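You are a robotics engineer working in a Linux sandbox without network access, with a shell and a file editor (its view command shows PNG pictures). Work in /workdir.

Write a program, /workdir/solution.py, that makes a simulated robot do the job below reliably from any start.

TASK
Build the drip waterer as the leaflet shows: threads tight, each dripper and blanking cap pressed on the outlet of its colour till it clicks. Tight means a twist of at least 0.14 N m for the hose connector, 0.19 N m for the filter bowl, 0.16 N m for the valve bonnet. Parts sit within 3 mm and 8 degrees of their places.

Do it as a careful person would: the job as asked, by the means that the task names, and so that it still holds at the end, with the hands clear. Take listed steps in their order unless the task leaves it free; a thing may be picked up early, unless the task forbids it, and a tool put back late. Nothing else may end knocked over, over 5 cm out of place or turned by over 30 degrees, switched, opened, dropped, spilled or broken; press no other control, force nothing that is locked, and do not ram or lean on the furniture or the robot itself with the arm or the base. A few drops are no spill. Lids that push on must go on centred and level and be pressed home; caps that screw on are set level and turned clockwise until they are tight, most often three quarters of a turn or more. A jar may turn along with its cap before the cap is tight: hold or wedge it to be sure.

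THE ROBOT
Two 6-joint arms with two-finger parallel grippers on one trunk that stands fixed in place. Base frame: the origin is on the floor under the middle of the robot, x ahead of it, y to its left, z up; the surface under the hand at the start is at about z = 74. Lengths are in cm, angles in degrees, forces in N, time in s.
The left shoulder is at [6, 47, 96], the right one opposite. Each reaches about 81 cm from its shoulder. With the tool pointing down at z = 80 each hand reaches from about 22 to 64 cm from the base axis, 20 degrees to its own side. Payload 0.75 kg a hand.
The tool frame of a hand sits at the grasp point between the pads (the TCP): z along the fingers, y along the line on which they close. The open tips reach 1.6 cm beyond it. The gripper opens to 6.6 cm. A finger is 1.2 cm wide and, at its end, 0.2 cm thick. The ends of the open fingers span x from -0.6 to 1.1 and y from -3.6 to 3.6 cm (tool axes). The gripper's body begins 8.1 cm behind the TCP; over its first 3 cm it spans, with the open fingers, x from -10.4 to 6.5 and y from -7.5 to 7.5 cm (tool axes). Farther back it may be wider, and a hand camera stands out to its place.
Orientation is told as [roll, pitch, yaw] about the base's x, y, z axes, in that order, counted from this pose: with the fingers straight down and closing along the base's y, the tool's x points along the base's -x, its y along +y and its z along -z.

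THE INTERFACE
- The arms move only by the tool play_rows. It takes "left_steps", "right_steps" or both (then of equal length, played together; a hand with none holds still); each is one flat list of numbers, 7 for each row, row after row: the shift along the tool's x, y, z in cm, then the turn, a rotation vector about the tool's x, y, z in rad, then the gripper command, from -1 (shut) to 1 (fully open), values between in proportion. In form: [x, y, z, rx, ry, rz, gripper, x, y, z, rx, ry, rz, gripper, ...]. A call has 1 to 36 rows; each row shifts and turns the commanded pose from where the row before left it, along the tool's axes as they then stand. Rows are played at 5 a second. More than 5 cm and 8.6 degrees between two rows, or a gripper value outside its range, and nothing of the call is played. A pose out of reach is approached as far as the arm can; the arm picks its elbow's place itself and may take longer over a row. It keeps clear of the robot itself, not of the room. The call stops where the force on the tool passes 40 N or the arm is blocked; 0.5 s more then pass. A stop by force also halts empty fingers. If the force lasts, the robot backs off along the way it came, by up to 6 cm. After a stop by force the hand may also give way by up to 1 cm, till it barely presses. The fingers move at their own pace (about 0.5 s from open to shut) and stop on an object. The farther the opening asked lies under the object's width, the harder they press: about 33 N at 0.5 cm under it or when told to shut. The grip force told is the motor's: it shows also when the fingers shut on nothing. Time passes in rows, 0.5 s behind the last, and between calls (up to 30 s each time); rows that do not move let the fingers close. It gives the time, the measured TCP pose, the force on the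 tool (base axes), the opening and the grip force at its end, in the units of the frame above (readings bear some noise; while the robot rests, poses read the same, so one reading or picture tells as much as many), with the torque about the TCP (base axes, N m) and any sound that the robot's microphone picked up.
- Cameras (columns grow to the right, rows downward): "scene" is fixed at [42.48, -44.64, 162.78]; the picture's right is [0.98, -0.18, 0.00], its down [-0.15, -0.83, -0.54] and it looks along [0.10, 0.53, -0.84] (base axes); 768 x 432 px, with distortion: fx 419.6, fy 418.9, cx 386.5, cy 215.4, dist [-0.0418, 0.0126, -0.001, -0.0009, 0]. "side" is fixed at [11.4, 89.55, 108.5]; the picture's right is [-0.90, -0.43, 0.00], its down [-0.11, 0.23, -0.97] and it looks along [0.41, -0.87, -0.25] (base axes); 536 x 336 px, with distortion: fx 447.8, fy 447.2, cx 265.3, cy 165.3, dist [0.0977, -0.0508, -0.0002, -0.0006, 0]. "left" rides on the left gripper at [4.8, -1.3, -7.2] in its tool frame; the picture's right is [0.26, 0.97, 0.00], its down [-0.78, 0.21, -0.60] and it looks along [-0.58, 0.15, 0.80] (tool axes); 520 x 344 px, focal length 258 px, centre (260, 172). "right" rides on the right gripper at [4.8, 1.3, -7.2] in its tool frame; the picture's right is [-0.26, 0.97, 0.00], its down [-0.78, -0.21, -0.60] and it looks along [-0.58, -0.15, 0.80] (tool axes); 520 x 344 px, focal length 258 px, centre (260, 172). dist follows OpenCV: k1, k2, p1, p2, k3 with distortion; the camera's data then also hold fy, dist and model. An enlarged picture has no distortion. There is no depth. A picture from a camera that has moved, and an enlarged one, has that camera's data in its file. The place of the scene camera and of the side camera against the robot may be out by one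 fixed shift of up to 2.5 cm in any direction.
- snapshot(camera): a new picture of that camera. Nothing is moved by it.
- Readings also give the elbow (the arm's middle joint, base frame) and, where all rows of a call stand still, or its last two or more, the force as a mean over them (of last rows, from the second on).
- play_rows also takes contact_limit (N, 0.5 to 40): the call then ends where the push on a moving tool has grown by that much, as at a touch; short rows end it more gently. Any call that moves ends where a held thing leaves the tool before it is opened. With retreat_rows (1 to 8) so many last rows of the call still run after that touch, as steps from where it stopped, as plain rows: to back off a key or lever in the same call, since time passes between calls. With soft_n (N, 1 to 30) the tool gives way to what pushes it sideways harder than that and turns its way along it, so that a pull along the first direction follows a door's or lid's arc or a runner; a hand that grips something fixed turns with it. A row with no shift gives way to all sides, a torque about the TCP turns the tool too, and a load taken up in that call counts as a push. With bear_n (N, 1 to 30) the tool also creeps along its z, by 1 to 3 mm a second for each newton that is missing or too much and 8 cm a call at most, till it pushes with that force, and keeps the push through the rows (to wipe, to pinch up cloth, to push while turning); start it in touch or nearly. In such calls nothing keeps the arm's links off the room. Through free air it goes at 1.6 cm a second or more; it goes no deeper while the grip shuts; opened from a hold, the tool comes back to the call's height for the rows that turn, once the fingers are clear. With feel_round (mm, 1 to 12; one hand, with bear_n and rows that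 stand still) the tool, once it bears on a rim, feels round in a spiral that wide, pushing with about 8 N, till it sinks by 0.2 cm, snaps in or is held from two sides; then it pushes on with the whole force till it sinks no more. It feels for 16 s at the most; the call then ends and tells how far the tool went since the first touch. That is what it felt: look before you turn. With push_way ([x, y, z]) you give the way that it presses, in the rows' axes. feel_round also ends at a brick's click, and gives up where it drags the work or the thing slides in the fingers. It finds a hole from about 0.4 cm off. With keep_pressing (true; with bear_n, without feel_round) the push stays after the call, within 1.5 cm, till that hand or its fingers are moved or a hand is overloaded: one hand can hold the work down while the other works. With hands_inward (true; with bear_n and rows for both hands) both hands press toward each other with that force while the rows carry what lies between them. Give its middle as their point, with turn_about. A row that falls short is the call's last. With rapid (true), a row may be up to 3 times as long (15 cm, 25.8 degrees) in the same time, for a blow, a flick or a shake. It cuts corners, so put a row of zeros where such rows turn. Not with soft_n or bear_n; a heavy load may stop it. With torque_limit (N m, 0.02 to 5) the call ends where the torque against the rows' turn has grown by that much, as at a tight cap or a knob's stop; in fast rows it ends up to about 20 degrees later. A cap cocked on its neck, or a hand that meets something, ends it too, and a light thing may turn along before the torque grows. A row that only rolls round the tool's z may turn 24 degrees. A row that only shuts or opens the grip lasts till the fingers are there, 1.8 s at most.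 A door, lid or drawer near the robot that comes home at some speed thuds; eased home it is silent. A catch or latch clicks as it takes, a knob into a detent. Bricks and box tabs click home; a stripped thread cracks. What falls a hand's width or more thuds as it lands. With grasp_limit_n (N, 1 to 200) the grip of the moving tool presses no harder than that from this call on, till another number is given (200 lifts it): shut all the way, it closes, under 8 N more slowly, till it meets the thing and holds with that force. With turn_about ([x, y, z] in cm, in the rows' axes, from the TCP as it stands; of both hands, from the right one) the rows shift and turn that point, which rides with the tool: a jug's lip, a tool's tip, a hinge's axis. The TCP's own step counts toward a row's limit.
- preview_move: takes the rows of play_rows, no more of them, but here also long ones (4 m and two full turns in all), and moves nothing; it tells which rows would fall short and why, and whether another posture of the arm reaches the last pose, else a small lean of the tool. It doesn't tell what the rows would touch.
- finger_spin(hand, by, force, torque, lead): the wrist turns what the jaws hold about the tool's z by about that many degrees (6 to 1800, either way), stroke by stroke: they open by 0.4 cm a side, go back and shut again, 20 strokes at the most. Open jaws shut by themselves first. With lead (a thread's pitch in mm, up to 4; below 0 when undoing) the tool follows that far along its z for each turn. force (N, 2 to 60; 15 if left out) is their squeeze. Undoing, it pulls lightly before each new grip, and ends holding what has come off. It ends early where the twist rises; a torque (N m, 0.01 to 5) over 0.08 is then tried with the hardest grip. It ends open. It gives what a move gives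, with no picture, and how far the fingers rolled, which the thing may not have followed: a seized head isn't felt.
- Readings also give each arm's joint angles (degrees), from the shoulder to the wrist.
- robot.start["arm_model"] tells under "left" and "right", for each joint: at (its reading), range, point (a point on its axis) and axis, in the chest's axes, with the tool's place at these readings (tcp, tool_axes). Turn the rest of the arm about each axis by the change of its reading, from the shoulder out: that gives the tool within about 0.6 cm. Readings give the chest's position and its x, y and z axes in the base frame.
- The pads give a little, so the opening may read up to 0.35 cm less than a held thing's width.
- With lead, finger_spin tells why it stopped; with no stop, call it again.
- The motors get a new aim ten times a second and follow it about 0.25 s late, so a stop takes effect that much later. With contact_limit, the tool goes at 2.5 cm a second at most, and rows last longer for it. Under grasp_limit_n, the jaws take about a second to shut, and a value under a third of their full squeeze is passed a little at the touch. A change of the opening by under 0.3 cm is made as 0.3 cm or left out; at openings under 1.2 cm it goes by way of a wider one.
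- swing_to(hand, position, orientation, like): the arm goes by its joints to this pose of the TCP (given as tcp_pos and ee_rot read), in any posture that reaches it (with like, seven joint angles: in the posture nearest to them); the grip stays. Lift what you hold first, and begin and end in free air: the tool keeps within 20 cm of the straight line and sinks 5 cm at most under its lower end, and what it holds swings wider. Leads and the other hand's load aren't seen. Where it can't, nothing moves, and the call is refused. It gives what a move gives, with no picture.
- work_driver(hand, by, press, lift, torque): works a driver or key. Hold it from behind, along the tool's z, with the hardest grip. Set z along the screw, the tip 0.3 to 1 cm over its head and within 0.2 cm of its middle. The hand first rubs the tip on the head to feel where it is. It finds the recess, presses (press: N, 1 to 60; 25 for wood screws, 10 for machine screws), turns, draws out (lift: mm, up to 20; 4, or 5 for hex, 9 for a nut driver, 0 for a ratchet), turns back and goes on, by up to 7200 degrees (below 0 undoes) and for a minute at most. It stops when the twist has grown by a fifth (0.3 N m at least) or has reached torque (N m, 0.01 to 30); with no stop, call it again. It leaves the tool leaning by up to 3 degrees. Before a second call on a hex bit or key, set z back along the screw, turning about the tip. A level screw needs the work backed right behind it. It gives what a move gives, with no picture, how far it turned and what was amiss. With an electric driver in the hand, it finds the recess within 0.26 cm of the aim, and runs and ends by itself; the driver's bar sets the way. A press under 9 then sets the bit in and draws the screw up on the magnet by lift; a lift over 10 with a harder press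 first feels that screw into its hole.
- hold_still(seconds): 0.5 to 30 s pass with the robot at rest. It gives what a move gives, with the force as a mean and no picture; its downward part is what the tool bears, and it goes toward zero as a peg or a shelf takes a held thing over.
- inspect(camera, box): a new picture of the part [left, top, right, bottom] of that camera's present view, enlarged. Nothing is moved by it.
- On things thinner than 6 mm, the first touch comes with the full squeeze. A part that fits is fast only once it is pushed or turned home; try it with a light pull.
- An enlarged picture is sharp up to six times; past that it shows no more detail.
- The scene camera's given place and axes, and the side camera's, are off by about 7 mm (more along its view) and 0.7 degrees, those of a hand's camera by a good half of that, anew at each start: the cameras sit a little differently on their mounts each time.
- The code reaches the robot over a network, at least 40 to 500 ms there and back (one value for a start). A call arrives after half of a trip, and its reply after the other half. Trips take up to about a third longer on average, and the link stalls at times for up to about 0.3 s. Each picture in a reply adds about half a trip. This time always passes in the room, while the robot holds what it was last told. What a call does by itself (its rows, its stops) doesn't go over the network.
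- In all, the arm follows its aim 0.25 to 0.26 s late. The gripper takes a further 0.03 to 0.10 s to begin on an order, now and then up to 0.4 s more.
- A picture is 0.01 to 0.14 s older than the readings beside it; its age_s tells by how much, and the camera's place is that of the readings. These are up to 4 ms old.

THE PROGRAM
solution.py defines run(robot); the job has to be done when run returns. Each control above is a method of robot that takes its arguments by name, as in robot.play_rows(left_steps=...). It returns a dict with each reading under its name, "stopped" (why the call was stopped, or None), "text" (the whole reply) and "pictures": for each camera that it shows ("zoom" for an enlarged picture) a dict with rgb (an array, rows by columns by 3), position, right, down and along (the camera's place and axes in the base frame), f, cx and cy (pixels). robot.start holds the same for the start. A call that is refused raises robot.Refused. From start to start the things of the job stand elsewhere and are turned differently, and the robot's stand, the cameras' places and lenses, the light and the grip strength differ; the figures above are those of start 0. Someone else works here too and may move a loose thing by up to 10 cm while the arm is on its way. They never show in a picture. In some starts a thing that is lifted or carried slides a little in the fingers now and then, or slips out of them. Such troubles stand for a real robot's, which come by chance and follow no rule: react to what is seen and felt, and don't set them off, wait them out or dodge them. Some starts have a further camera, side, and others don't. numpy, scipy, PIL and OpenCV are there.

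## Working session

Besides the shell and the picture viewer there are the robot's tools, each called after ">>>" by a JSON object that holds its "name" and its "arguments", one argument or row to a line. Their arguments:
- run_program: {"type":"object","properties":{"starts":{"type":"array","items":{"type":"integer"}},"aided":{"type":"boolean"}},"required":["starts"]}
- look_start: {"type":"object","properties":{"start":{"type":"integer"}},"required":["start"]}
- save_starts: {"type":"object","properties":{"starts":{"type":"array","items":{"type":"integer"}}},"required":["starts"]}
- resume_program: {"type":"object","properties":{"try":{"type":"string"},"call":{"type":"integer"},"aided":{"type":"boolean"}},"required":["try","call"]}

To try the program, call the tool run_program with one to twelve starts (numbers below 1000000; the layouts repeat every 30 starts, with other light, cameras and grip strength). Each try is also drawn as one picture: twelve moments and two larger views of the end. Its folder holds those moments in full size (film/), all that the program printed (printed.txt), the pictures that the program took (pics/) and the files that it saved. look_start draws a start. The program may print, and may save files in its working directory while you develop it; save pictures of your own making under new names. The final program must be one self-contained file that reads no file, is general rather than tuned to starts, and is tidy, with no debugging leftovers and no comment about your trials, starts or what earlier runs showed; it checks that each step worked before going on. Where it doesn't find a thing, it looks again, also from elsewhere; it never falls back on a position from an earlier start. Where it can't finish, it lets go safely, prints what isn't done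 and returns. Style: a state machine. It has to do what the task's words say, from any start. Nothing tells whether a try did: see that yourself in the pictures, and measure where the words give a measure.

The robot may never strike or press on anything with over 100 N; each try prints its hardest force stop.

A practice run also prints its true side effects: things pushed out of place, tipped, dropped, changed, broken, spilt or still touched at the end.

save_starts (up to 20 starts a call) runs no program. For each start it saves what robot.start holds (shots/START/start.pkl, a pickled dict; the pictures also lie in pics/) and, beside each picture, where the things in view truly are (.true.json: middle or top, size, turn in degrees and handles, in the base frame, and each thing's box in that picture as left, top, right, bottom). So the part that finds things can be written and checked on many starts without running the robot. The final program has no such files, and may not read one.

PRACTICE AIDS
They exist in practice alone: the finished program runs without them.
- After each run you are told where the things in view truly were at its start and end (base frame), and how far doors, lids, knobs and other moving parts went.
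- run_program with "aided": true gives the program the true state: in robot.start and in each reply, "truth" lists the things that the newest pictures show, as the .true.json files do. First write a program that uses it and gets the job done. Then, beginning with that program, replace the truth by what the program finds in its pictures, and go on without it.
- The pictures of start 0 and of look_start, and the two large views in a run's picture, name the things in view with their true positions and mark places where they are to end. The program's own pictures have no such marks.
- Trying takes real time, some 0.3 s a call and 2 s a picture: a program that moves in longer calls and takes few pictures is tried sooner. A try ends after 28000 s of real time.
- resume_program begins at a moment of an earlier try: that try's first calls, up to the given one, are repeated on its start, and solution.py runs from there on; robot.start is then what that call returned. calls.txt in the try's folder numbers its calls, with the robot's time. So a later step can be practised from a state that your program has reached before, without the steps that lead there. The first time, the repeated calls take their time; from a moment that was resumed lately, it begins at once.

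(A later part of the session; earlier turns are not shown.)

View /workdir/tmp/m0.png

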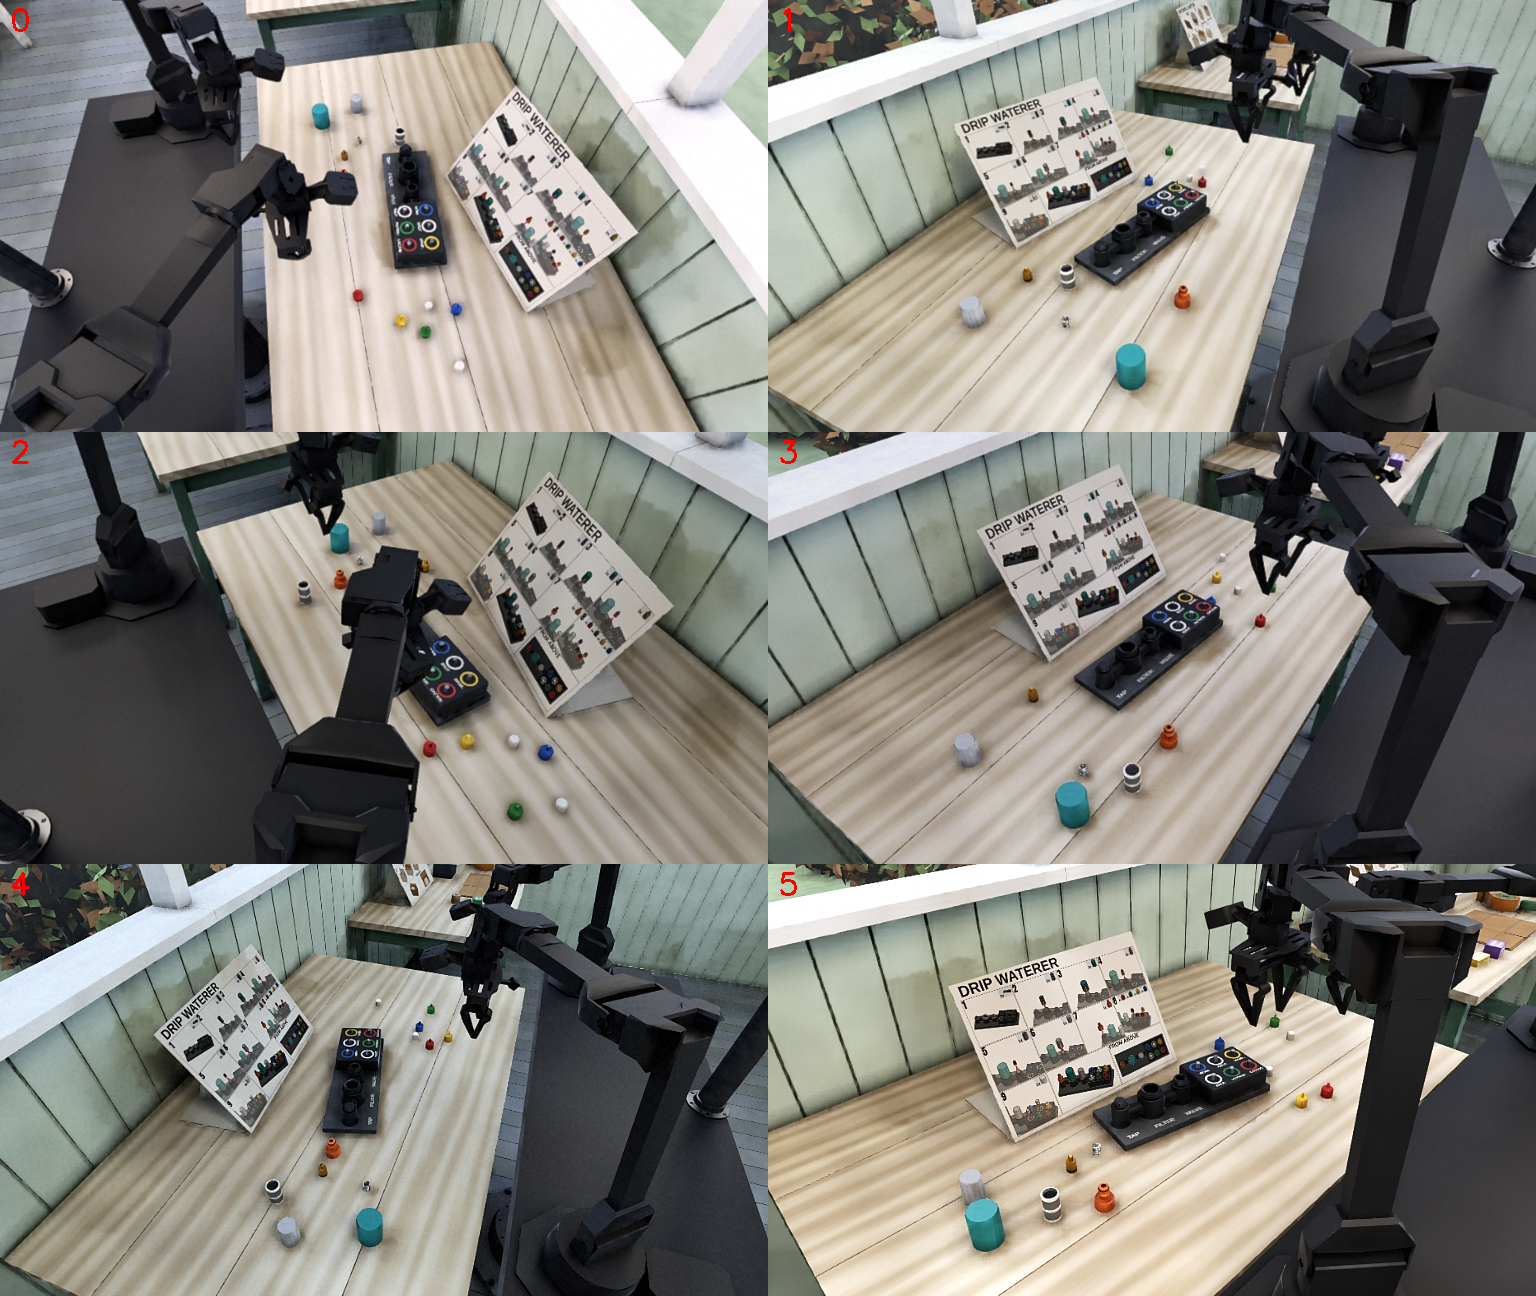

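View /workdir/tmp/m1.png

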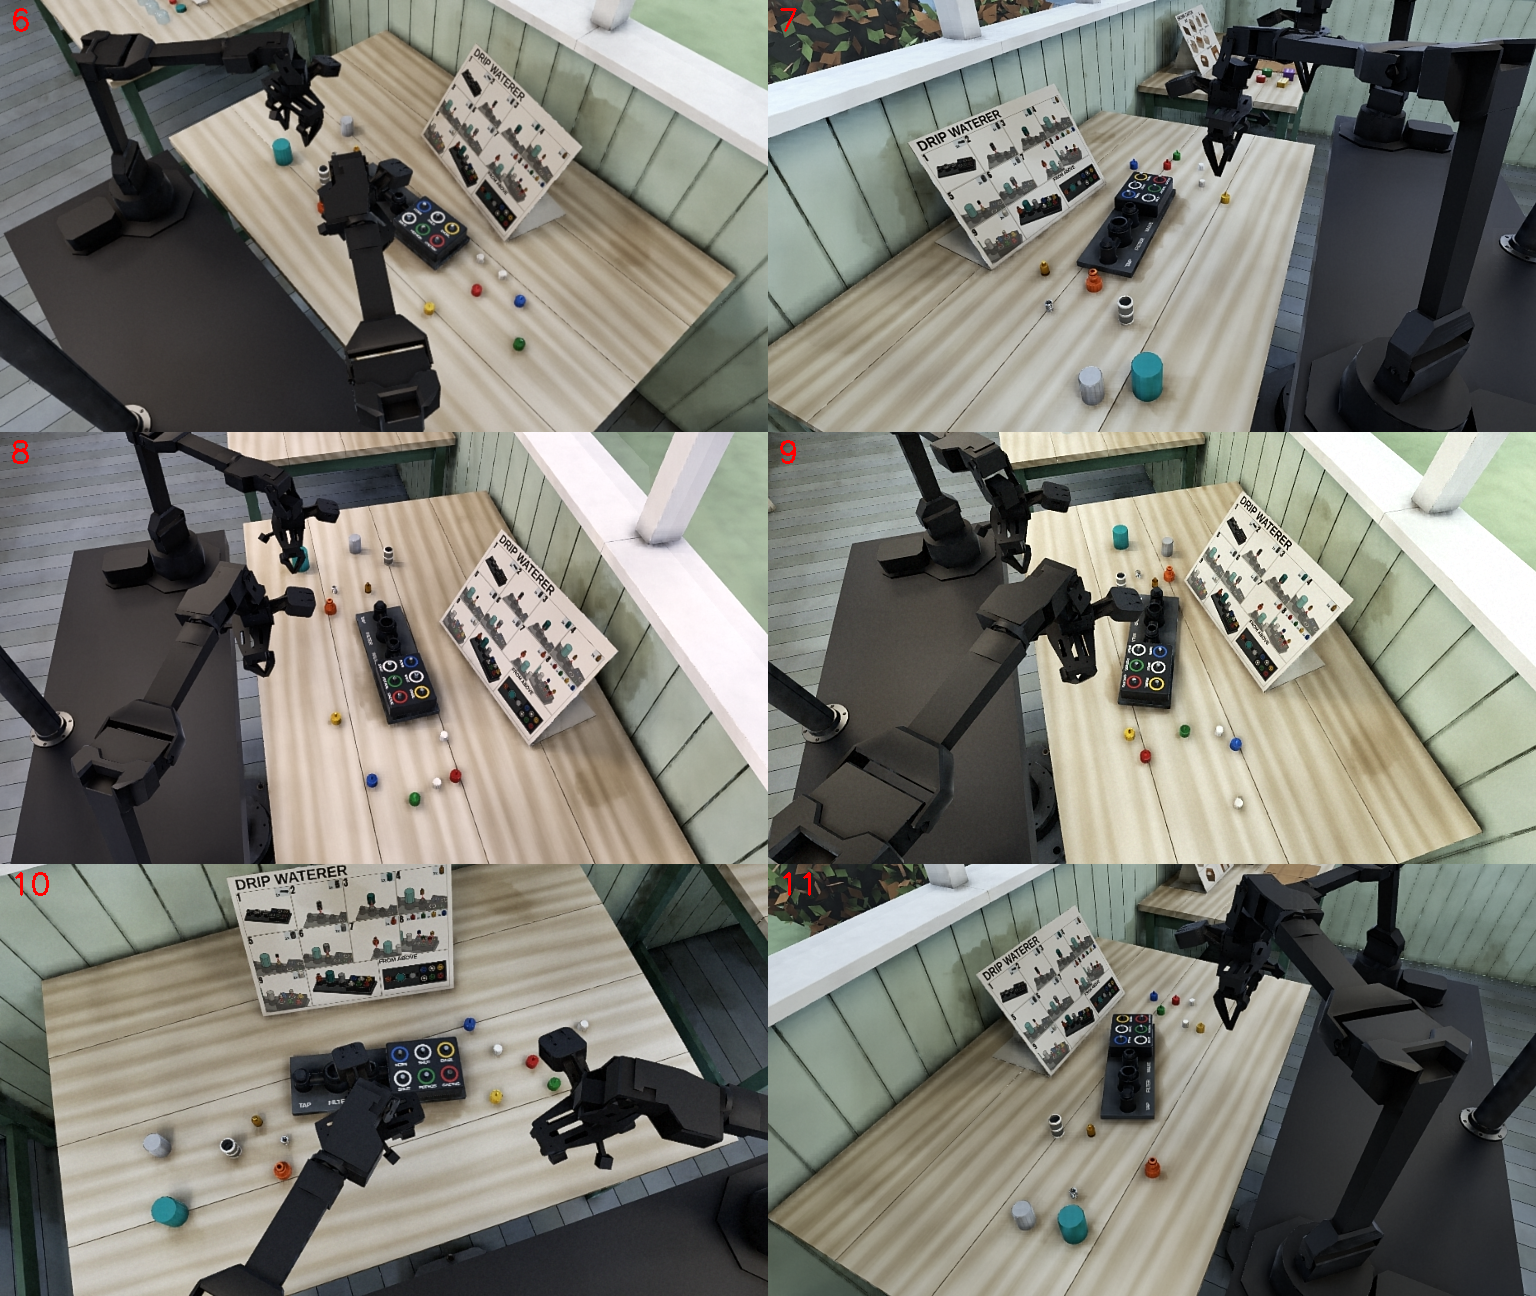

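```bash
cd /workdir; cat > solution.py <<'E'
import numpy as np, cv2
def run(robot):
    print([m for m in dir(robot) if not m.startswith('_')])
    for i,b in enumerate([[220,0,460,160],[225,15,345,85],[335,5,455,75],[240,65,360,160],[340,55,460,140],[280,165,470,260],[140,240,310,380],[460,140,600,250]]):
        r=robot.inspect(camera='scene',box=b)
        p=r['pictures']['zoom']
        print({k:(v.shape if k=='rgb' else v) for k,v in p.items()}, r['text'])
        cv2.imwrite(f'z{i}.png',p['rgb'][:,:,::-1])
    r=robot.snapshot(camera='left'); print(r.keys(), r['text'])
    print(r.get('truth'))
E
```

```text
(no output)
```

>>> {"name": "run_program", "arguments": {
  "starts": [10],
  "aided": true
}}

```text
start 10: the program ran to its end; ended at 3 s after 9 calls; force stops 0; side effects: none; picture: runs/003_start10/film.png
truly, at the start (base frame, cm): drip manifold middle [57.0, 9.7, 77.5], turned -102.0 degrees; filter screen middle [51.1, 41.0, 76.6], turned -79.0 degrees; valve piston middle [55.4, 35.1, 75.7], turned -60.0 degrees; valve spring middle [49.9, 30.8, 75.0], turned -95.0 degrees; filter bowl middle [42.5, 54.3, 77.1], turned -124.0 degrees; valve bonnet middle [56.1, 54.7, 76.5], turned -55.0 degrees; hose connector middle [44.3, 32.7, 76.1], turned -57.0 degrees; blue dripper middle [62.6, -12.8, 75.5], turned -100.0 degrees; yellow dripper middle [45.6, -11.9, 75.5], turned -64.0 degrees; green dripper middle [44.4, -24.3, 75.5], turned -85.0 degrees; red dripper middle [50.4, -22.0, 75.5], turned -77.0 degrees; blanking cap middle [55.3, -16.2, 74.9], turned -72.0 degrees; blanking cap middle [54.8, -35.7, 74.9], turned -56.0 degrees
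truly, at the end (base frame, cm): drip manifold middle [57.0, 9.7, 77.5], turned -102.0 degrees; filter screen middle [51.1, 41.0, 76.6], turned -79.0 degrees; valve piston middle [55.4, 35.1, 75.7], turned -60.0 degrees; valve spring middle [49.9, 30.8, 75.0], turned -95.0 degrees; filter bowl middle [42.5, 54.3, 77.1], turned -124.0 degrees; valve bonnet middle [56.1, 54.7, 76.5], turned -55.0 degrees; hose connector middle [44.3, 32.7, 76.1], turned -57.0 degrees; blue dripper middle [62.6, -12.8, 75.5], turned -100.0 degrees; yellow dripper middle [45.6, -11.9, 75.5], turned -64.0 degrees; green dripper middle [44.4, -24.3, 75.5], turned -85.0 degrees; red dripper middle [50.4, -22.0, 75.5], turned -77.0 degrees; blanking cap middle [55.3, -16.2, 74.9], turned -72.0 degrees; blanking cap middle [54.8, -35.7, 74.9], turned -56.0 degrees
'rgb': (435, 768, 3)} 4.04 times; it has an f, cx and cy of its own
{'position': array([ 14.82,  19.7 , 179.19]), 'right': array([-0.3076, -0.9515,  0.    ]), 'down': array([-0.8828,  0.2853, -0.3732]), 'along': array([ 0.3552, -0.1148, -0.9277]), 'f': 1700.6, 'cx': 882.0, 'cy': -75.6, 'age_s': 0.039, 'rgb': (435, 768, 3)} 3.06 times; it has an f, cx and cy of its own
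{'position': array([ 14.82,  19.7 , 179.19]), 'right': array([-0.3076, -0.9515,  0.    ]), 'down': array([-0.8828,  0.2853, -0.3732]), 'along': array([ 0.3552, -0.1148, -0.9277]), 'f': 2180.1, 'cx': -182.3, 'cy': 297.8, 'age_s': 0.018, 'rgb': (435, 768, 3)} 3.92 times; it has an f, cx and cy of its own
dict_keys(['stopped', 'text', 'taken', 'truth', 'pictures']) taken
[{'name': 'drip manifold', 'centre': [57.0, 9.7, 77.5], 'size': [35.0, 12.5, 7.0], 'yaw': -102.0, 'tilt': 0, 'foot_top_z': [74.0, 81.0]}, {'name': 'filter screen', 'centre': [51.1, 41.0, 76.6], 'size': [2.8, 2.8, 5.2], 'yaw': -79.0, 'tilt': 0, 'foot_top_z': [74.0, 79.2]}, {'name': 'valve piston', 'centre': [55.4, 35.1, 75.7], 'size': [1.8, 1.8, 3.4], 'yaw': -60.0, 'tilt': 0, 'foot_top_z': [74.0, 77.4]}, {'name': 'valve spring', 'centre': [49.9, 30.8, 75.0], 'size': [1.5, 1.5, 2.0], 'yaw': -95.0, 'tilt': 0, 'foot_top_z': [74.0, 76.0]}, {'name': 'filter bowl', 'centre': [42.5, 54.3, 77.1], 'size': [4.8, 4.8, 6.2], 'yaw': -124.0, 'tilt': 0, 'foot_top_z': [74.0, 80.2]}, {'name': 'valve bonnet', 'centre': [56.1, 54.7, 76.5], 'size': [3.6, 3.6, 5.1], 'yaw': -55.0, 'tilt': 0, 'foot_top_z': [74.0, 79.1]}, {'name': 'hose connector', 'centre': [44.3, 32.7, 76.1], 'size': [3.3, 3.3, 4.3], 'yaw': -57.0, 'tilt': 0, 'foot_top_z': [74.0, 78.3]}, {'name': 'blue dripper', 'centre': [62.6, -12.8, 75.5], 'size': [2.4, 2.4, 3.1], 'yaw': -100.0, 'tilt': 0, 'foot_top_z': [74.0, 77.1]}, {'name': 'yellow dripper', 'centre': [45.6, -11.9, 75.5], 'size': [2.4, 2.4, 3.1], 'yaw': -64.0, 'tilt': 0, 'foot_top_z': [74.0, 77.1]}, {'name': 'green dripper', 'centre': [44.4, -24.3, 75.5], 'size': [2.4, 2.4, 3.1], 'yaw': -85.0, 'tilt': 0, 'foot_top_z': [74.0, 77.1]}, {'name': 'red dripper', 'centre': [50.4, -22.0, 75.5], 'size': [2.4, 2.4, 3.1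], 'yaw': -77.0, 'tilt': 0, 'foot_top_z': [74.0, 77.1]}, {'name': 'blanking cap', 'centre': [55.3, -16.2, 74.9], 'size': [1.9, 1.9, 1.8], 'yaw': -72.0, 'tilt': 0, 'foot_top_z': [74.0, 75.8]}, {'name': 'blanking cap', 'centre': [54.8, -35.7, 74.9], 'size': [1.9, 1.9, 1.8], 'yaw': -56.0, 'tilt': 0, 'foot_top_z': [74.0, 75.8]}]
```

```bash
cd /workdir; ls -R runs/003_start10; cat runs/003_start10/calls.txt; head -c 1500 runs/003_start10/printed.txt
```

```text
runs/003_start10:
calls.txt
film
film.png
pics
printed.txt
solution.py
z0.png
z1.png
z2.png
z3.png
z4.png
z5.png
z6.png
z7.png

runs/003_start10/film:
00_0s.png
01_0s.png
02_0s.png
03_0s.png
04_0s.png
05_0s.png
06_3s.png
07_3s.png
08_3s.png
09_3s.png
10_3s.png
11_3s.png

runs/003_start10/pics:
000_left.json
000_left.png
000_right.json
000_right.png
000_scene.json
000_scene.png
000_side.json
000_side.png
001_zoom.json
001_zoom.png
002_zoom.json
002_zoom.png
003_zoom.json
003_zoom.png
004_zoom.json
004_zoom.png
005_zoom.json
005_zoom.png
006_zoom.json
006_zoom.png
007_zoom.json
007_zoom.png
008_zoom.json
008_zoom.png
009_left.json
009_left.png
1 0.1 s inspect
2 0.5 s inspect
3 0.8 s inspect
4 1.1 s inspect
5 1.4 s inspect
6 1.7 s inspect
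7 2.0 s inspect
8 2.3 s inspect
9 2.6 s snapshot
['Refused', 'start']
{'position': array([ 14.82,  19.7 , 179.19]), 'right': array([-0.3076, -0.9515,  0.    ]), 'down': array([-0.8828,  0.2853, -0.3732]), 'along': array([ 0.3552, -0.1148, -0.9277]), 'f': 1493.4, 'cx': 509.7, 'cy': 584.1, 'age_s': 0.037, 'rgb': (435, 768, 3)} 2.69 times; it has an f, cx and cy of its own
{'position': array([ 14.82,  19.7 , 179.19]), 'right': array([-0.3076, -0.9515,  0.    ]), 'down': array([-0.8828,  0.2853, -0.3732]), 'along': array([ 0.3552, -0.1148, -0.9277]), 'f': 3395.1, 'cx': 1007.2, 'cy': 1234.4, 'age_s': 0.036, 'rgb': (435, 768, 3)} 6.11 times; it has an f, cx and cy of its own
{'position': array([ 14.82,  19.7 , 179.19]), 'right': array([-0.3076, -0.9515,  0.    ]), 'down': array([-0.8828,  0.2853, -0.3732]), 'along': array([ 0.3552, -0.1148, -0.9277]), 'f': 3407.0, 'cx': 330.8, 'cy': 1298.9, 'age_s': 0.035, 'rgb': (435, 768, 3)} 6.13 times; it has an f, cx and cy of its own
{'position': array([ 14.82,  19.7 , 179.19]), 'right': array([-0.3076, -0.9515,  0.    ]), 'down': array([-0.8828,  0.2853, -0.3732]), 'along': array([ 0.3552, -0.1148, -0.9277]), 'f': 2523.7, 'cx': 778.1, 'cy': 687.0, 'age_s': 0.044, 'rgb': (435, 768, 3)} 4.54 times; it has an f, cx and cy of its own
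{'position': array([ 14.82,  19.7 , 179.19]), 'right': array([-0.3076, -0.9515,  0.    ]), 'down': array([-0.8828,  0.2853, -0.3732]), 'along': array([ 0.3552, -0.1148, -0.9277]), 'f': 2822.7, 'cx': 314.7, 'cy': 818.7, 'age_s': 0.03, 'rgb': (435, 768, 3)} 5.08 tim
```

```bash
cd /workdir/runs/003_start10; python3 -c "
import cv2,numpy as np
I=[cv2.imread(f'z{i}.png') for i in range(8)]
cv2.imwrite('../../tmp/a.png',np.vstack([np.hstack(I[1:3]),np.hstack(I[3:5])]))
cv2.imwrite('../../tmp/b.png',np.vstack([np.hstack([I[0],I[5]]),np.hstack(I[6:8])]))
"
```

```text
(no output)
```

View /workdir/tmp/a.png

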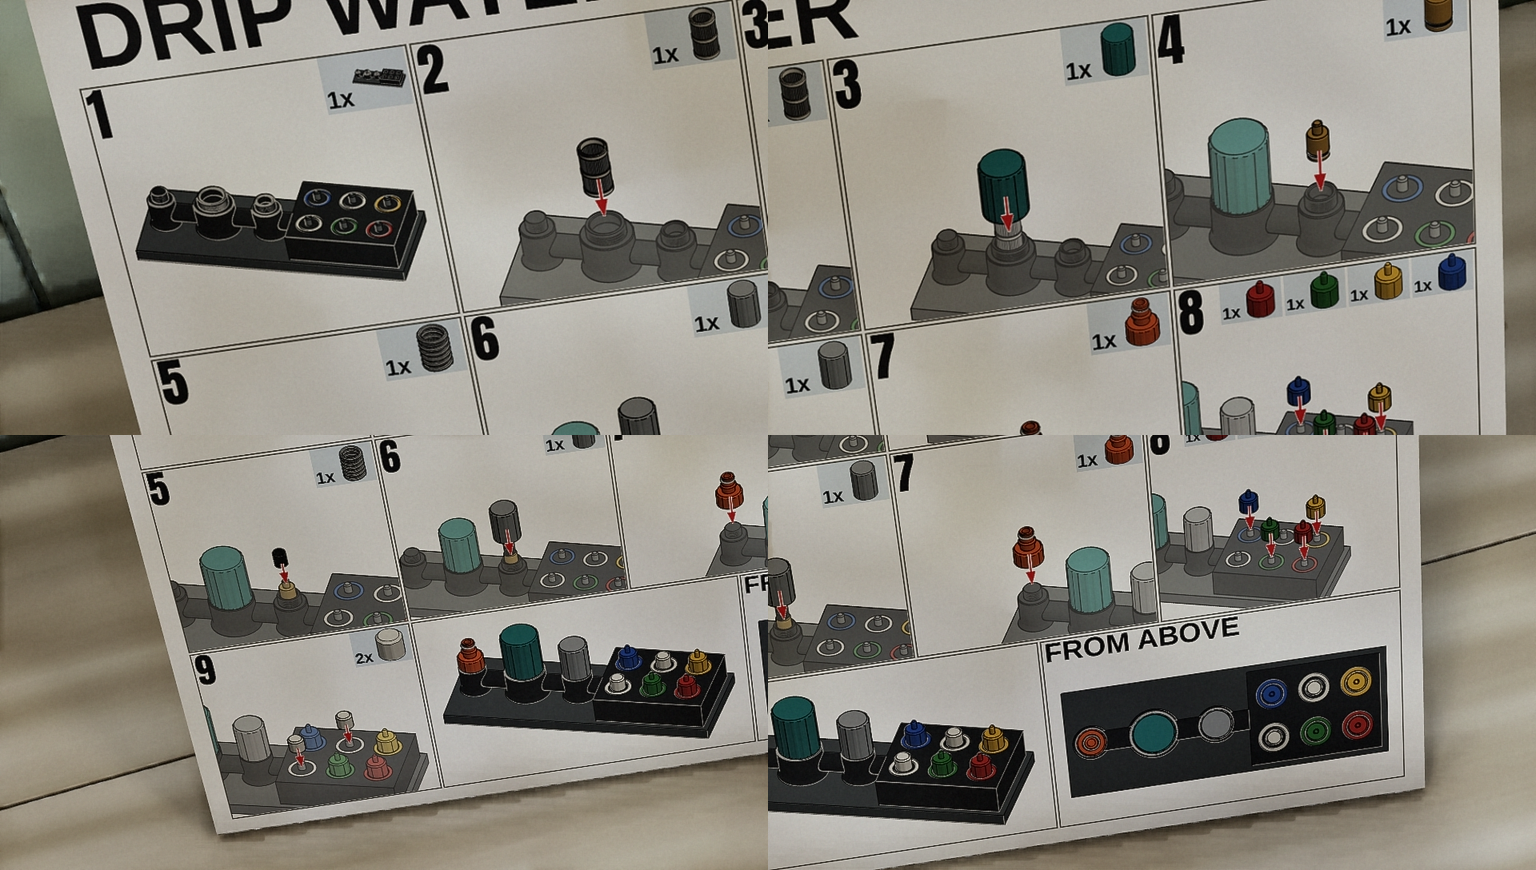

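View /workdir/tmp/b.png

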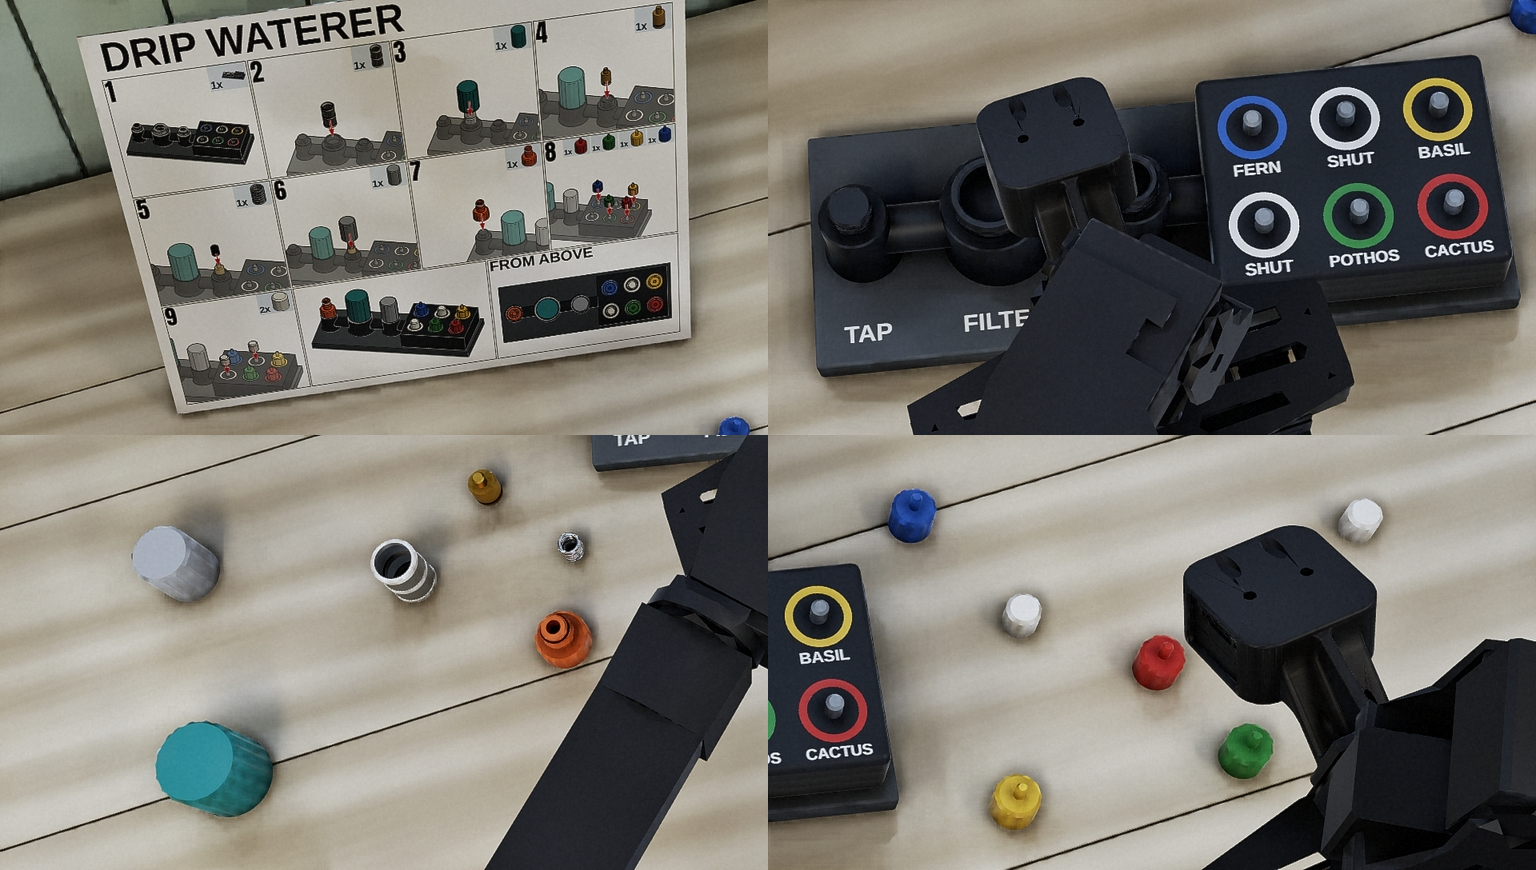

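```bash
cd /workdir; mkdir -p dev; cat > dev/lib0.py <<'E'
import numpy as np, cv2, pickle, time
from scipy.spatial.transform import Rotation as Rot
R0=np.diag([-1.,1.,-1.])
def rpy(r): return Rot.from_euler('xyz',r,degrees=True).as_matrix()@R0
def torpy(R): return Rot.from_matrix(R@R0.T).as_euler('xyz',degrees=True)
class Arm:
    def __init__(s,robot,side,log):
        s.robot=robot; s.side=side; s.log=log; s.read(robot.start); s.cp=s.p.copy(); s.cR=s.R.copy(); s.g=1.0
    def read(s,r):
        s.p=np.array(r[s.side+'_tcp_pos']); s.R=rpy(r[s.side+'_ee_rot']); s.q=np.array(r[s.side+'_joint angles']); s.F=np.array(r[s.side+'_force']); s.w=r[s.side+'_grip_width']
    def go(s,p=None,R=None,g=None,step=3.0,ang=6.0,hold=0,**kw):
        p=s.cp if p is None else np.array(p,float); R=s.cR if R is None else R
        if g is not None: s.g=g
        rv=Rot.from_matrix(s.cR.T@R).as_rotvec()
        n=int(max(1,np.ceil(np.linalg.norm(p-s.cp)/step),np.ceil(np.degrees(np.linalg.norm(rv))/ang)))
        rows=[];Rc=s.cR.copy()
        for i in range(n):
            rows.append(list(Rc.T@(p-s.cp)/n)+list(rv/n)+[s.g]); Rc=Rc@Rot.from_rotvec(rv/n).as_matrix()
        rows+=[[0,0,0,0,0,0,s.g]]*hold
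        for i in range(0,len(rows),36):
            t=time.time()
            r=s.robot.play_rows(**{s.side+'_steps':[float(v) for row in rows[i:i+36] for v in row]},**kw)
        s.cp=p.copy(); s.cR=R.copy(); s.read(r)
        print(s.side,'t',r['time_s'],'cmd',np.round(p,2),np.round(torpy(R),1),'err',np.round(s.p-p,2),np.round(np.degrees(Rot.from_matrix(s.R@R.T).as_rotvec()),2),'F',s.F,'w',s.w,r['stopped'],list(r.get('pictures',{})),'%.1f'%(time.time()-t))
        s.last=r
        return r
    def shot(s,tag,box=None,cam=None):
        cam=cam or s.side
        r=s.robot.inspect(camera=cam,box=[int(b) for b in box]) if box is not None else s.robot.snapshot(camera=cam)
        p=r['pictures']['zoom' if box is not None else cam]
        s.log.append(dict(tag=tag,cam=cam,pic=p,p=s.p.copy(),R=s.R.copy(),q=s.q.copy(),w=s.w,cp=s.cp.copy(),cR=s.cR.copy(),box=box,truth=r.get('truth')))
        return p
E
cat dev/lib0.py > solution.py; cat >> solution.py <<'E'
def run(robot):
    log=[]
    L=Arm(robot,'left',log); Rr=Arm(robot,'right',log)
    r=Rr.go([35,-30,105],rpy([0,0,0])); print(r['text']); print(r.keys())
    for k,(p,e) in enumerate([([55,20,98],[0,0,0]),([55,20,90],[0,0,0]),([55,14,88],[0,0,0]),([55,2,88],[0,0,0]),([55,20,92],[0,0,-45]),([55,20,92],[0,0,-90]),([55,20,92],[0,0,45])]):
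        L.go(p,rpy(e))
        L.shot(f'L{k}')
        L.shot(f'L{k}z',[0,0,520,344])
    L.go([55,20,92],rpy([0,0,0]))
    for d in [0.1,0.1,0.1,0.1,0.1,-0.1,-0.1,-0.1,-0.1,-0.1]:
        L.go(L.cp+[d,0,0])
    for d in [0.1,0.1,0.1,0.1,0.1,-0.1,-0.1,-0.1,-0.1,-0.1]:
        L.go(L.cp+[0,0,d])
    L.shot('s',cam='scene')
    pickle.dump(log,open('log.pkl','wb'))
E
```

```text
(no output)
```

>>> {"name": "run_program", "arguments": {
  "starts": [10],
  "aided": true
}}

```text
start 10: the program ran to its end; ended at 43 s after 44 calls; force stops 0; side effects: none; picture: runs/004_start10/film.png
truly, at the start (base frame, cm): drip manifold middle [57.0, 9.7, 77.5], turned -102.0 degrees; filter screen middle [51.1, 41.0, 76.6], turned -79.0 degrees; valve piston middle [55.4, 35.1, 75.7], turned -60.0 degrees; valve spring middle [49.9, 30.8, 75.0], turned -95.0 degrees; filter bowl middle [42.5, 54.3, 77.1], turned -124.0 degrees; valve bonnet middle [56.1, 54.7, 76.5], turned -55.0 degrees; hose connector middle [44.3, 32.7, 76.1], turned -57.0 degrees; blue dripper middle [62.6, -12.8, 75.5], turned -100.0 degrees; yellow dripper middle [45.6, -11.9, 75.5], turned -64.0 degrees; green dripper middle [44.4, -24.3, 75.5], turned -85.0 degrees; red dripper middle [50.4, -22.0, 75.5], turned -77.0 degrees; blanking cap middle [55.3, -16.2, 74.9], turned -72.0 degrees; blanking cap middle [54.8, -35.7, 74.9], turned -56.0 degrees
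truly, at the end (base frame, cm): drip manifold middle [57.0, 9.7, 77.5], turned -102.0 degrees; filter screen middle [51.1, 41.0, 76.6], turned -79.0 degrees; valve piston middle [55.4, 35.1, 75.7], turned -60.0 degrees; valve spring middle [49.9, 30.8, 75.0], turned -95.0 degrees; filter bowl middle [42.5, 54.3, 77.1], turned -124.0 degrees; valve bonnet middle [56.1, 54.7, 76.5], turned -55.0 degrees; hose connector middle [44.3, 32.7, 76.1], turned -57.0 degrees; blue dripper middle [62.6, -12.8, 75.5], turned -100.0 degrees; yellow dripper middle [45.6, -11.9, 75.5], turned -64.0 degrees; green dripper middle [44.4, -24.3, 75.5], turned -85.0 degrees; red dripper middle [50.4, -22.0, 75.5], turned -77.0 degrees; blanking cap middle [55.3, -16.2, 74.9], turned -72.0 degrees; blanking cap middle [54.8, -35.7, 74.9], turned -56.0 degrees; drip waterer leaflet middle [84.9, 6.4, 87.3], turned -99.0 degrees
 -2.4 -2. ] w 6.61 None [] 1.7
left t 24.9 cmd [55.1 20.  92. ] [0. 0. 0.] err [-0.3  11.56 -1.22] [-0.1  1.3  0.2] F [-1.2  0.1 -3.8] w 6.61 None [] 0.7
left t 26.0 cmd [55.2 20.  92. ] [0. 0. 0.] err [-0.34 11.54 -1.17] [-0.1  1.3  0.1] F [-4.7  1.3 -3.8] w 6.61 None [] 0.7
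left t 26.9 cmd [55.3 20.  92. ] [0. 0. 0.] err [-0.35 11.51 -0.96] [-0.2  1.1  0.1] F [-7.2  1.2 -3.3] w 6.61 None [] 0.6
left t 27.8 cmd [55.4 20.  92. ] [0. 0. 0.] err [-0.31 11.45 -0.69] [-0.2  0.9  0.1] F [-7.4  1.6 -3.9] w 6.61 None [] 0.9
left t 28.7 cmd [55.5 20.  92. ] [0. 0. 0.] err [-0.34 11.51 -0.62] [-0.3  0.8  0.1] F [-9.2  2.7 -4.1] w 6.61 None [] 0.6
left t 29.6 cmd [55.4 20.  92. ] [0. 0. 0.] err [-0.19 11.5  -0.56] [-0.3  0.7  0.1] F [-3.5  0.8 -0.9] w 6.61 None [] 0.7
left t 30.5 cmd [55.3 20.  92. ] [0. 0. 0.] err [-0.08 11.51 -0.55] [-0.3  0.7  0.1] F [ 1.1 -1.1 -1. ] w 6.61 None [] 0.7
left t 31.4 cmd [55.2 20.  92. ] [0. 0. 0.] err [ 0.02 11.51 -0.55] [-0.3  0.7  0.1] F [ 8.  -3.7  0.6] w 6.61 None [] 0.7
left t 32.3 cmd [55.1 20.  92. ] [0. 0. 0.] err [-0.03 11.54 -0.68] [-0.2  0.9  0.1] F [10.8 -3.3  1.9] w 6.61 None [] 0.7
left t 33.2 cmd [55. 20. 92.] [0. 0. 0.] err [-1.000e-02  1.158e+01 -9.100e-01] [-0.2  1.   0.1] F [12.  -4.4  1.8] w 6.61 None [] 0.9
left t 34.2 cmd [55.  20.  92.1] [0. 0. 0.] err [-0.02 11.59 -1.02] [-0.2  1.1  0.1] F [12.4 -2.5  1.4] w 6.61 None [] 0.7
left t 35.1 cmd [55.  20.  92.2] [0. 0. 0.] err [-0.04 11.59 -1.12] [-0.2  1.1  0.1] F [10.  -1.8 -0.9] w 6.61 None [] 0.6
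left t 36.0 cmd [55.  20.  92.3] [0. 0. 0.] err [-0.1  11.63 -1.2 ] [-0.1  1.2  0.1] F [ 3.1 -0.6 -3.4] w 6.61 None [] 0.6
left t 36.9 cmd [55.  20.  92.4] [0. 0. 0.] err [-0.14 11.64 -1.28] [-0.1  1.3  0.1] F [ 2.1 -0.6 -1.9] w 6.61 None [] 0.6
left t 37.8 cmd [55.  20.  92.5] [0. 0. 0.] err [-0.16 11.63 -1.35] [-0.1  1.4  0.1] F [ 3.1 -1.8 -2.6] w 6.61 None [] 0.7
left t 38.8 cmd [55.  20.  92.4] [0. 0. 0.] err [-0.16 11.62 -1.22] [-0.1  1.4  0.1] F [ 0.8 -0.9 -2.3] w 6.61 None [] 1.1
left t 39.7 cmd [55.  20.  92.3] [0. 0. 0.] err [-0.13 11.62 -1.08] [-0.1  1.4  0.1] F [ 2.2  0.1 -2.4] w 6.61 None [] 0.7
left t 40.6 cmd [55.  20.  92.2] [0. 0. 0.] err [-0.12 11.61 -0.96] [-0.1  1.3  0.1] F [ 5.5 -0.9 -0.4] w 6.61 None [] 0.7
left t 41.5 cmd [55.  20.  92.1] [0. 0. 0.] err [-0.08 11.6  -0.85] [-0.2  1.2  0.1] F [ 5.9 -0.9 -0.5] w 6.61 None [] 0.6
left t 42.4 cmd [55. 20. 92.] [0. 0. 0.] err [-0.07 11.56 -0.77] [-0.2  1.   0.1] F [ 9.2 -2.4  0.9] w 6.61 None [] 0.7
```

```bash
cd /workdir; head -40 runs/004_start10/printed.txt | cut -c1-400
```

```text
right t 2.3 cmd [ 35. -30. 105.] [0. 0. 0.] err [ 0.14  0.2  -0.36] [-0.1  0.8  0. ] F [8.4 4.9 4.3] w 6.61 None [] 1.7
time_s: 2.3
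left_tcp_pos: [38.6, 16.0, 97.08]
left_ee_rot: [0.5, 0.6, 0.0]
left_force: [-1.7, 2.1, -1.1]
left_ft_torque: [-0.06, -0.13, -0.01]
left_grip_width: 6.61
left_gripper_force: 0.0
left_joint angles: [43.5, 19.7, 0.0, 80.3, 0.1, 80.8, 43.4]
left_elbow: [17.39, 36.18, 122.2]
right_tcp_pos: [35.14, -29.8, 104.64]
right_ee_rot: [-0.1, 0.8, 0.0]
right_force: [8.4, 4.9, 4.3]
right_ft_torque: [-0.18, 0.19, -0.03]
right_grip_width: 6.61
right_gripper_force: 0.0
right_joint angles: [30.3, -3.4, 0.0, 96.6, 0.4, 87.6, 30.2]
right_elbow: [9.61, -44.89, 126.28]
right joints allow a turn about the tool's z of: [140.0, -200.0]
chest position: [-0.01, -0.0, 96.0]
chest axes: [[1.0, 0.0, 0.0], [0.0, 1.0, 0.0], [0.0, 0.0, 1.0]]
dict_keys(['stopped', 'text', 'time_s', 'left_tcp_pos', 'left_ee_rot', 'left_force', 'left_ft_torque', 'left_grip_width', 'left_gripper_force', 'left_joint angles', 'left_elbow', 'right_tcp_pos', 'right_ee_rot', 'right_force', 'right_ft_torque', 'right_grip_width', 'right_gripper_force', 'right_joint angles', 'right_elbow', "right joints allow a turn about the tool's z of", 'chest position', 'ches
left t 4.2 cmd [55. 20. 98.] [0. 0. 0.] err [ 0.09 -0.06  0.51] [-0.4 -0.   0.2] F [-14.2   7.2  -4.8] w 6.61 None [] 1.4
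left t 6.1 cmd [55. 20. 90.] [0. 0. 0.] err [ 0.02 -0.03 -1.48] [0.59 1.9  0.29] F [ 17.5 -10.2   0.8] w 6.61 None [] 1.1
left t 8.0 cmd [55. 14. 88.] [0. 0. 0.] err [ 0.11 -0.03  0.42] [-0.5 -0.1 -0.3] F [-13.9  10.   -0.7] w 6.61 None [] 1.0
left t 9.5 cmd [55.  2. 88.] [0. 0. 0.] err [ 0.1  11.69  0.33] [-0.5  0.  -0.2] F [-10.2   7.   -0.5] w 6.61 None [] 0.7
left t 12.4 cmd [55. 20. 92.] [  0.   0. -45.] err [-0.12 11.48 -1.54] [-0.    1.56  0.11] F [16.  -5.6 -0.3] w 6.61 None [] 2.0
left t 15.2 cmd [55. 20. 92.] [  0.   0. -90.] err [-0.19 11.52 -1.53] [-0.1  1.5  0.3] F [10.7 -4.1 -0.9] w 6.61 None [] 1.6
left t 21.1 cmd [55. 20. 92.] [ 0.  0. 45.] err [-0.21 11.56 -1.33] [ 0.01  1.56 -0.51] F [ 3.4 -1.  -2. ] w 6.61 None [] 3.5
left t 24.0 cmd [55. 20. 92.] [0. 0. 0.] err [-0.17 11.55 -1.25] [-0.1  1.3  0.3] F [ 6.9 -2.4 -2. ] w 6.61 None [] 1.7
left t 24.9 cmd [55.1 20.  92. ] [0. 0. 0.] err [-0.3  11.56 -1.22] [-0.1  1.3  0.2] F [-1.2  0.1 -3.8] w 6.61 None [] 0.7
left t 26.0 cmd [55.2 20.  92. ] [0. 0. 0.] err [-0.34 11.54 -1.17] [-0.1  1.3  0.1] F [-4.7  1.3 -3.8] w 6.61 None [] 0.7
left t 26.9 cmd [55.3 20.  92. ] [0. 0. 0.] err [-0.35 11.51 -0.96] [-0.2  1.1  0.1] F [-7.2  1.2 -3.3] w 6.61 None [] 0.6
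left t 27.8 cmd [55.4 20.  92. ] [0. 0. 0.] err [-0.31 11.45 -0.69] [-0.2  0.9  0.1] F [-7.4  1.6 -3.9] w 6.61 None [] 0.9
left t 28.7 cmd [55.5 20.  92. ] [0. 0. 0.] err [-0.34 11.51 -0.62] [-0.3  0.8  0.1] F [-9.2  2.7 -4.1] w 6.61 None [] 0.6
left t 29.6 cmd [55.4 20.  92. ] [0. 0. 0.] err [-0.19 11.5  -0.56] [-0.3  0.7  0.1] F [-3.5  0.8 -0.9] w 6.61 None [] 0.7
left t 30.5 cmd [55.3 20.  92. ] [0. 0. 0.] err [-0.08 11.51 -0.55] [-0.3  0.7  0.1] F [ 1.1 -1.1 -1. ] w 6.61 None [] 0.7
left t 31.4 cmd [55.2 20.  92. ] [0. 0. 0.] err [ 0.02 11.51 -0.55] [-0.3  0.7  0.1] F [ 8.  -3.7  0.6] w 6.61 None [] 0.7
left t 32.3 cmd [55.1 20.  92. ] [0. 0. 0.] err [-0.03 11.54 -0.68] [-0.2  0.9  0.1] F [10.8 -3.3  1.9] w 6.61 None [] 0.7
left t 33.2 cmd [55. 20. 92.] [0. 0. 0.] err [-1.000e-02  1.158e+01 -9.100e-01] [-0.2  1.   0.1] F [12.  -4.4  1.8] w 6.61 None [] 0.9
```

View /workdir/runs/004_start10/film.png

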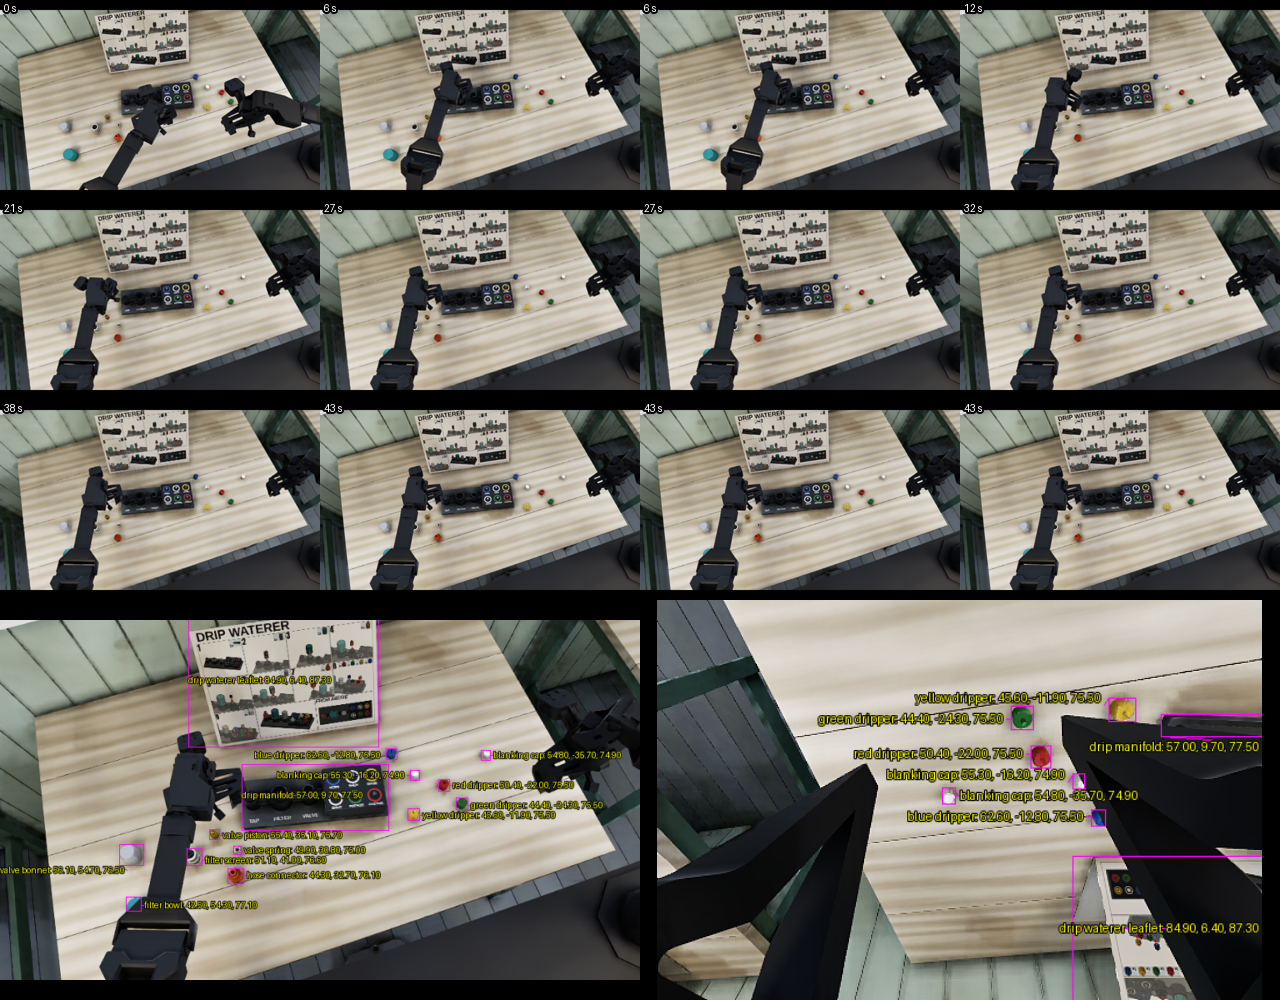

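```bash
cd /workdir; cat > dev/mont.py <<'E'
import sys,pickle,cv2,numpy as np
def mont(ims,cols=2,w=760,labels=None):
    out=[]
    h=max(int(round(i.shape[0]*w/i.shape[1])) for i in ims)
    for k,i in enumerate(ims):
        j=cv2.resize(i,(w,int(round(i.shape[0]*w/i.shape[1]))),interpolation=cv2.INTER_AREA if i.shape[1]>w else cv2.INTER_CUBIC)
        j=np.pad(j,((0,h-j.shape[0]),(0,0),(0,0)))
        if labels: cv2.putText(j,str(labels[k]),(5,20),0,0.6,(0,0,255),2)
        out.append(j)
    while len(out)%cols: out.append(np.zeros_like(out[0]))
    return np.vstack([np.hstack(out[i:i+cols]) for i in range(0,len(out),cols)])
if __name__=='__main__':
    log=pickle.load(open(sys.argv[1],'rb'))
    sel=sys.argv[2].split(',')
    cols=int(sys.argv[3]) if len(sys.argv)>3 else 2
    es=[e for s in sel for e in log if e['tag']==s]
    for e in es: print(e['tag'],e['pic']['rgb'].shape,e['pic']['f'],e['pic']['cx'],e['pic']['cy'])
    cv2.imwrite('tmp/a.png',mont([np.ascontiguousarray(e['pic']['rgb'][:,:,::-1]) for e in es],cols,1500//cols,[e['tag'] for e in es]))
E
python3 dev/mont.py runs/004_start10/log.pkl L0,L1,L2,L2z,L4z,L6z
```

```text
L0 (344, 520, 3) 258.1 260.0 172.0
L1 (344, 520, 3) 258.1 260.0 172.0
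L2 (344, 520, 3) 258.1 260.0 172.0
L2z (344, 520, 3) 258.1 260.0 172.0
L4z (344, 520, 3) 258.1 260.0 172.0
L6z (344, 520, 3) 258.1 260.0 172.0
```

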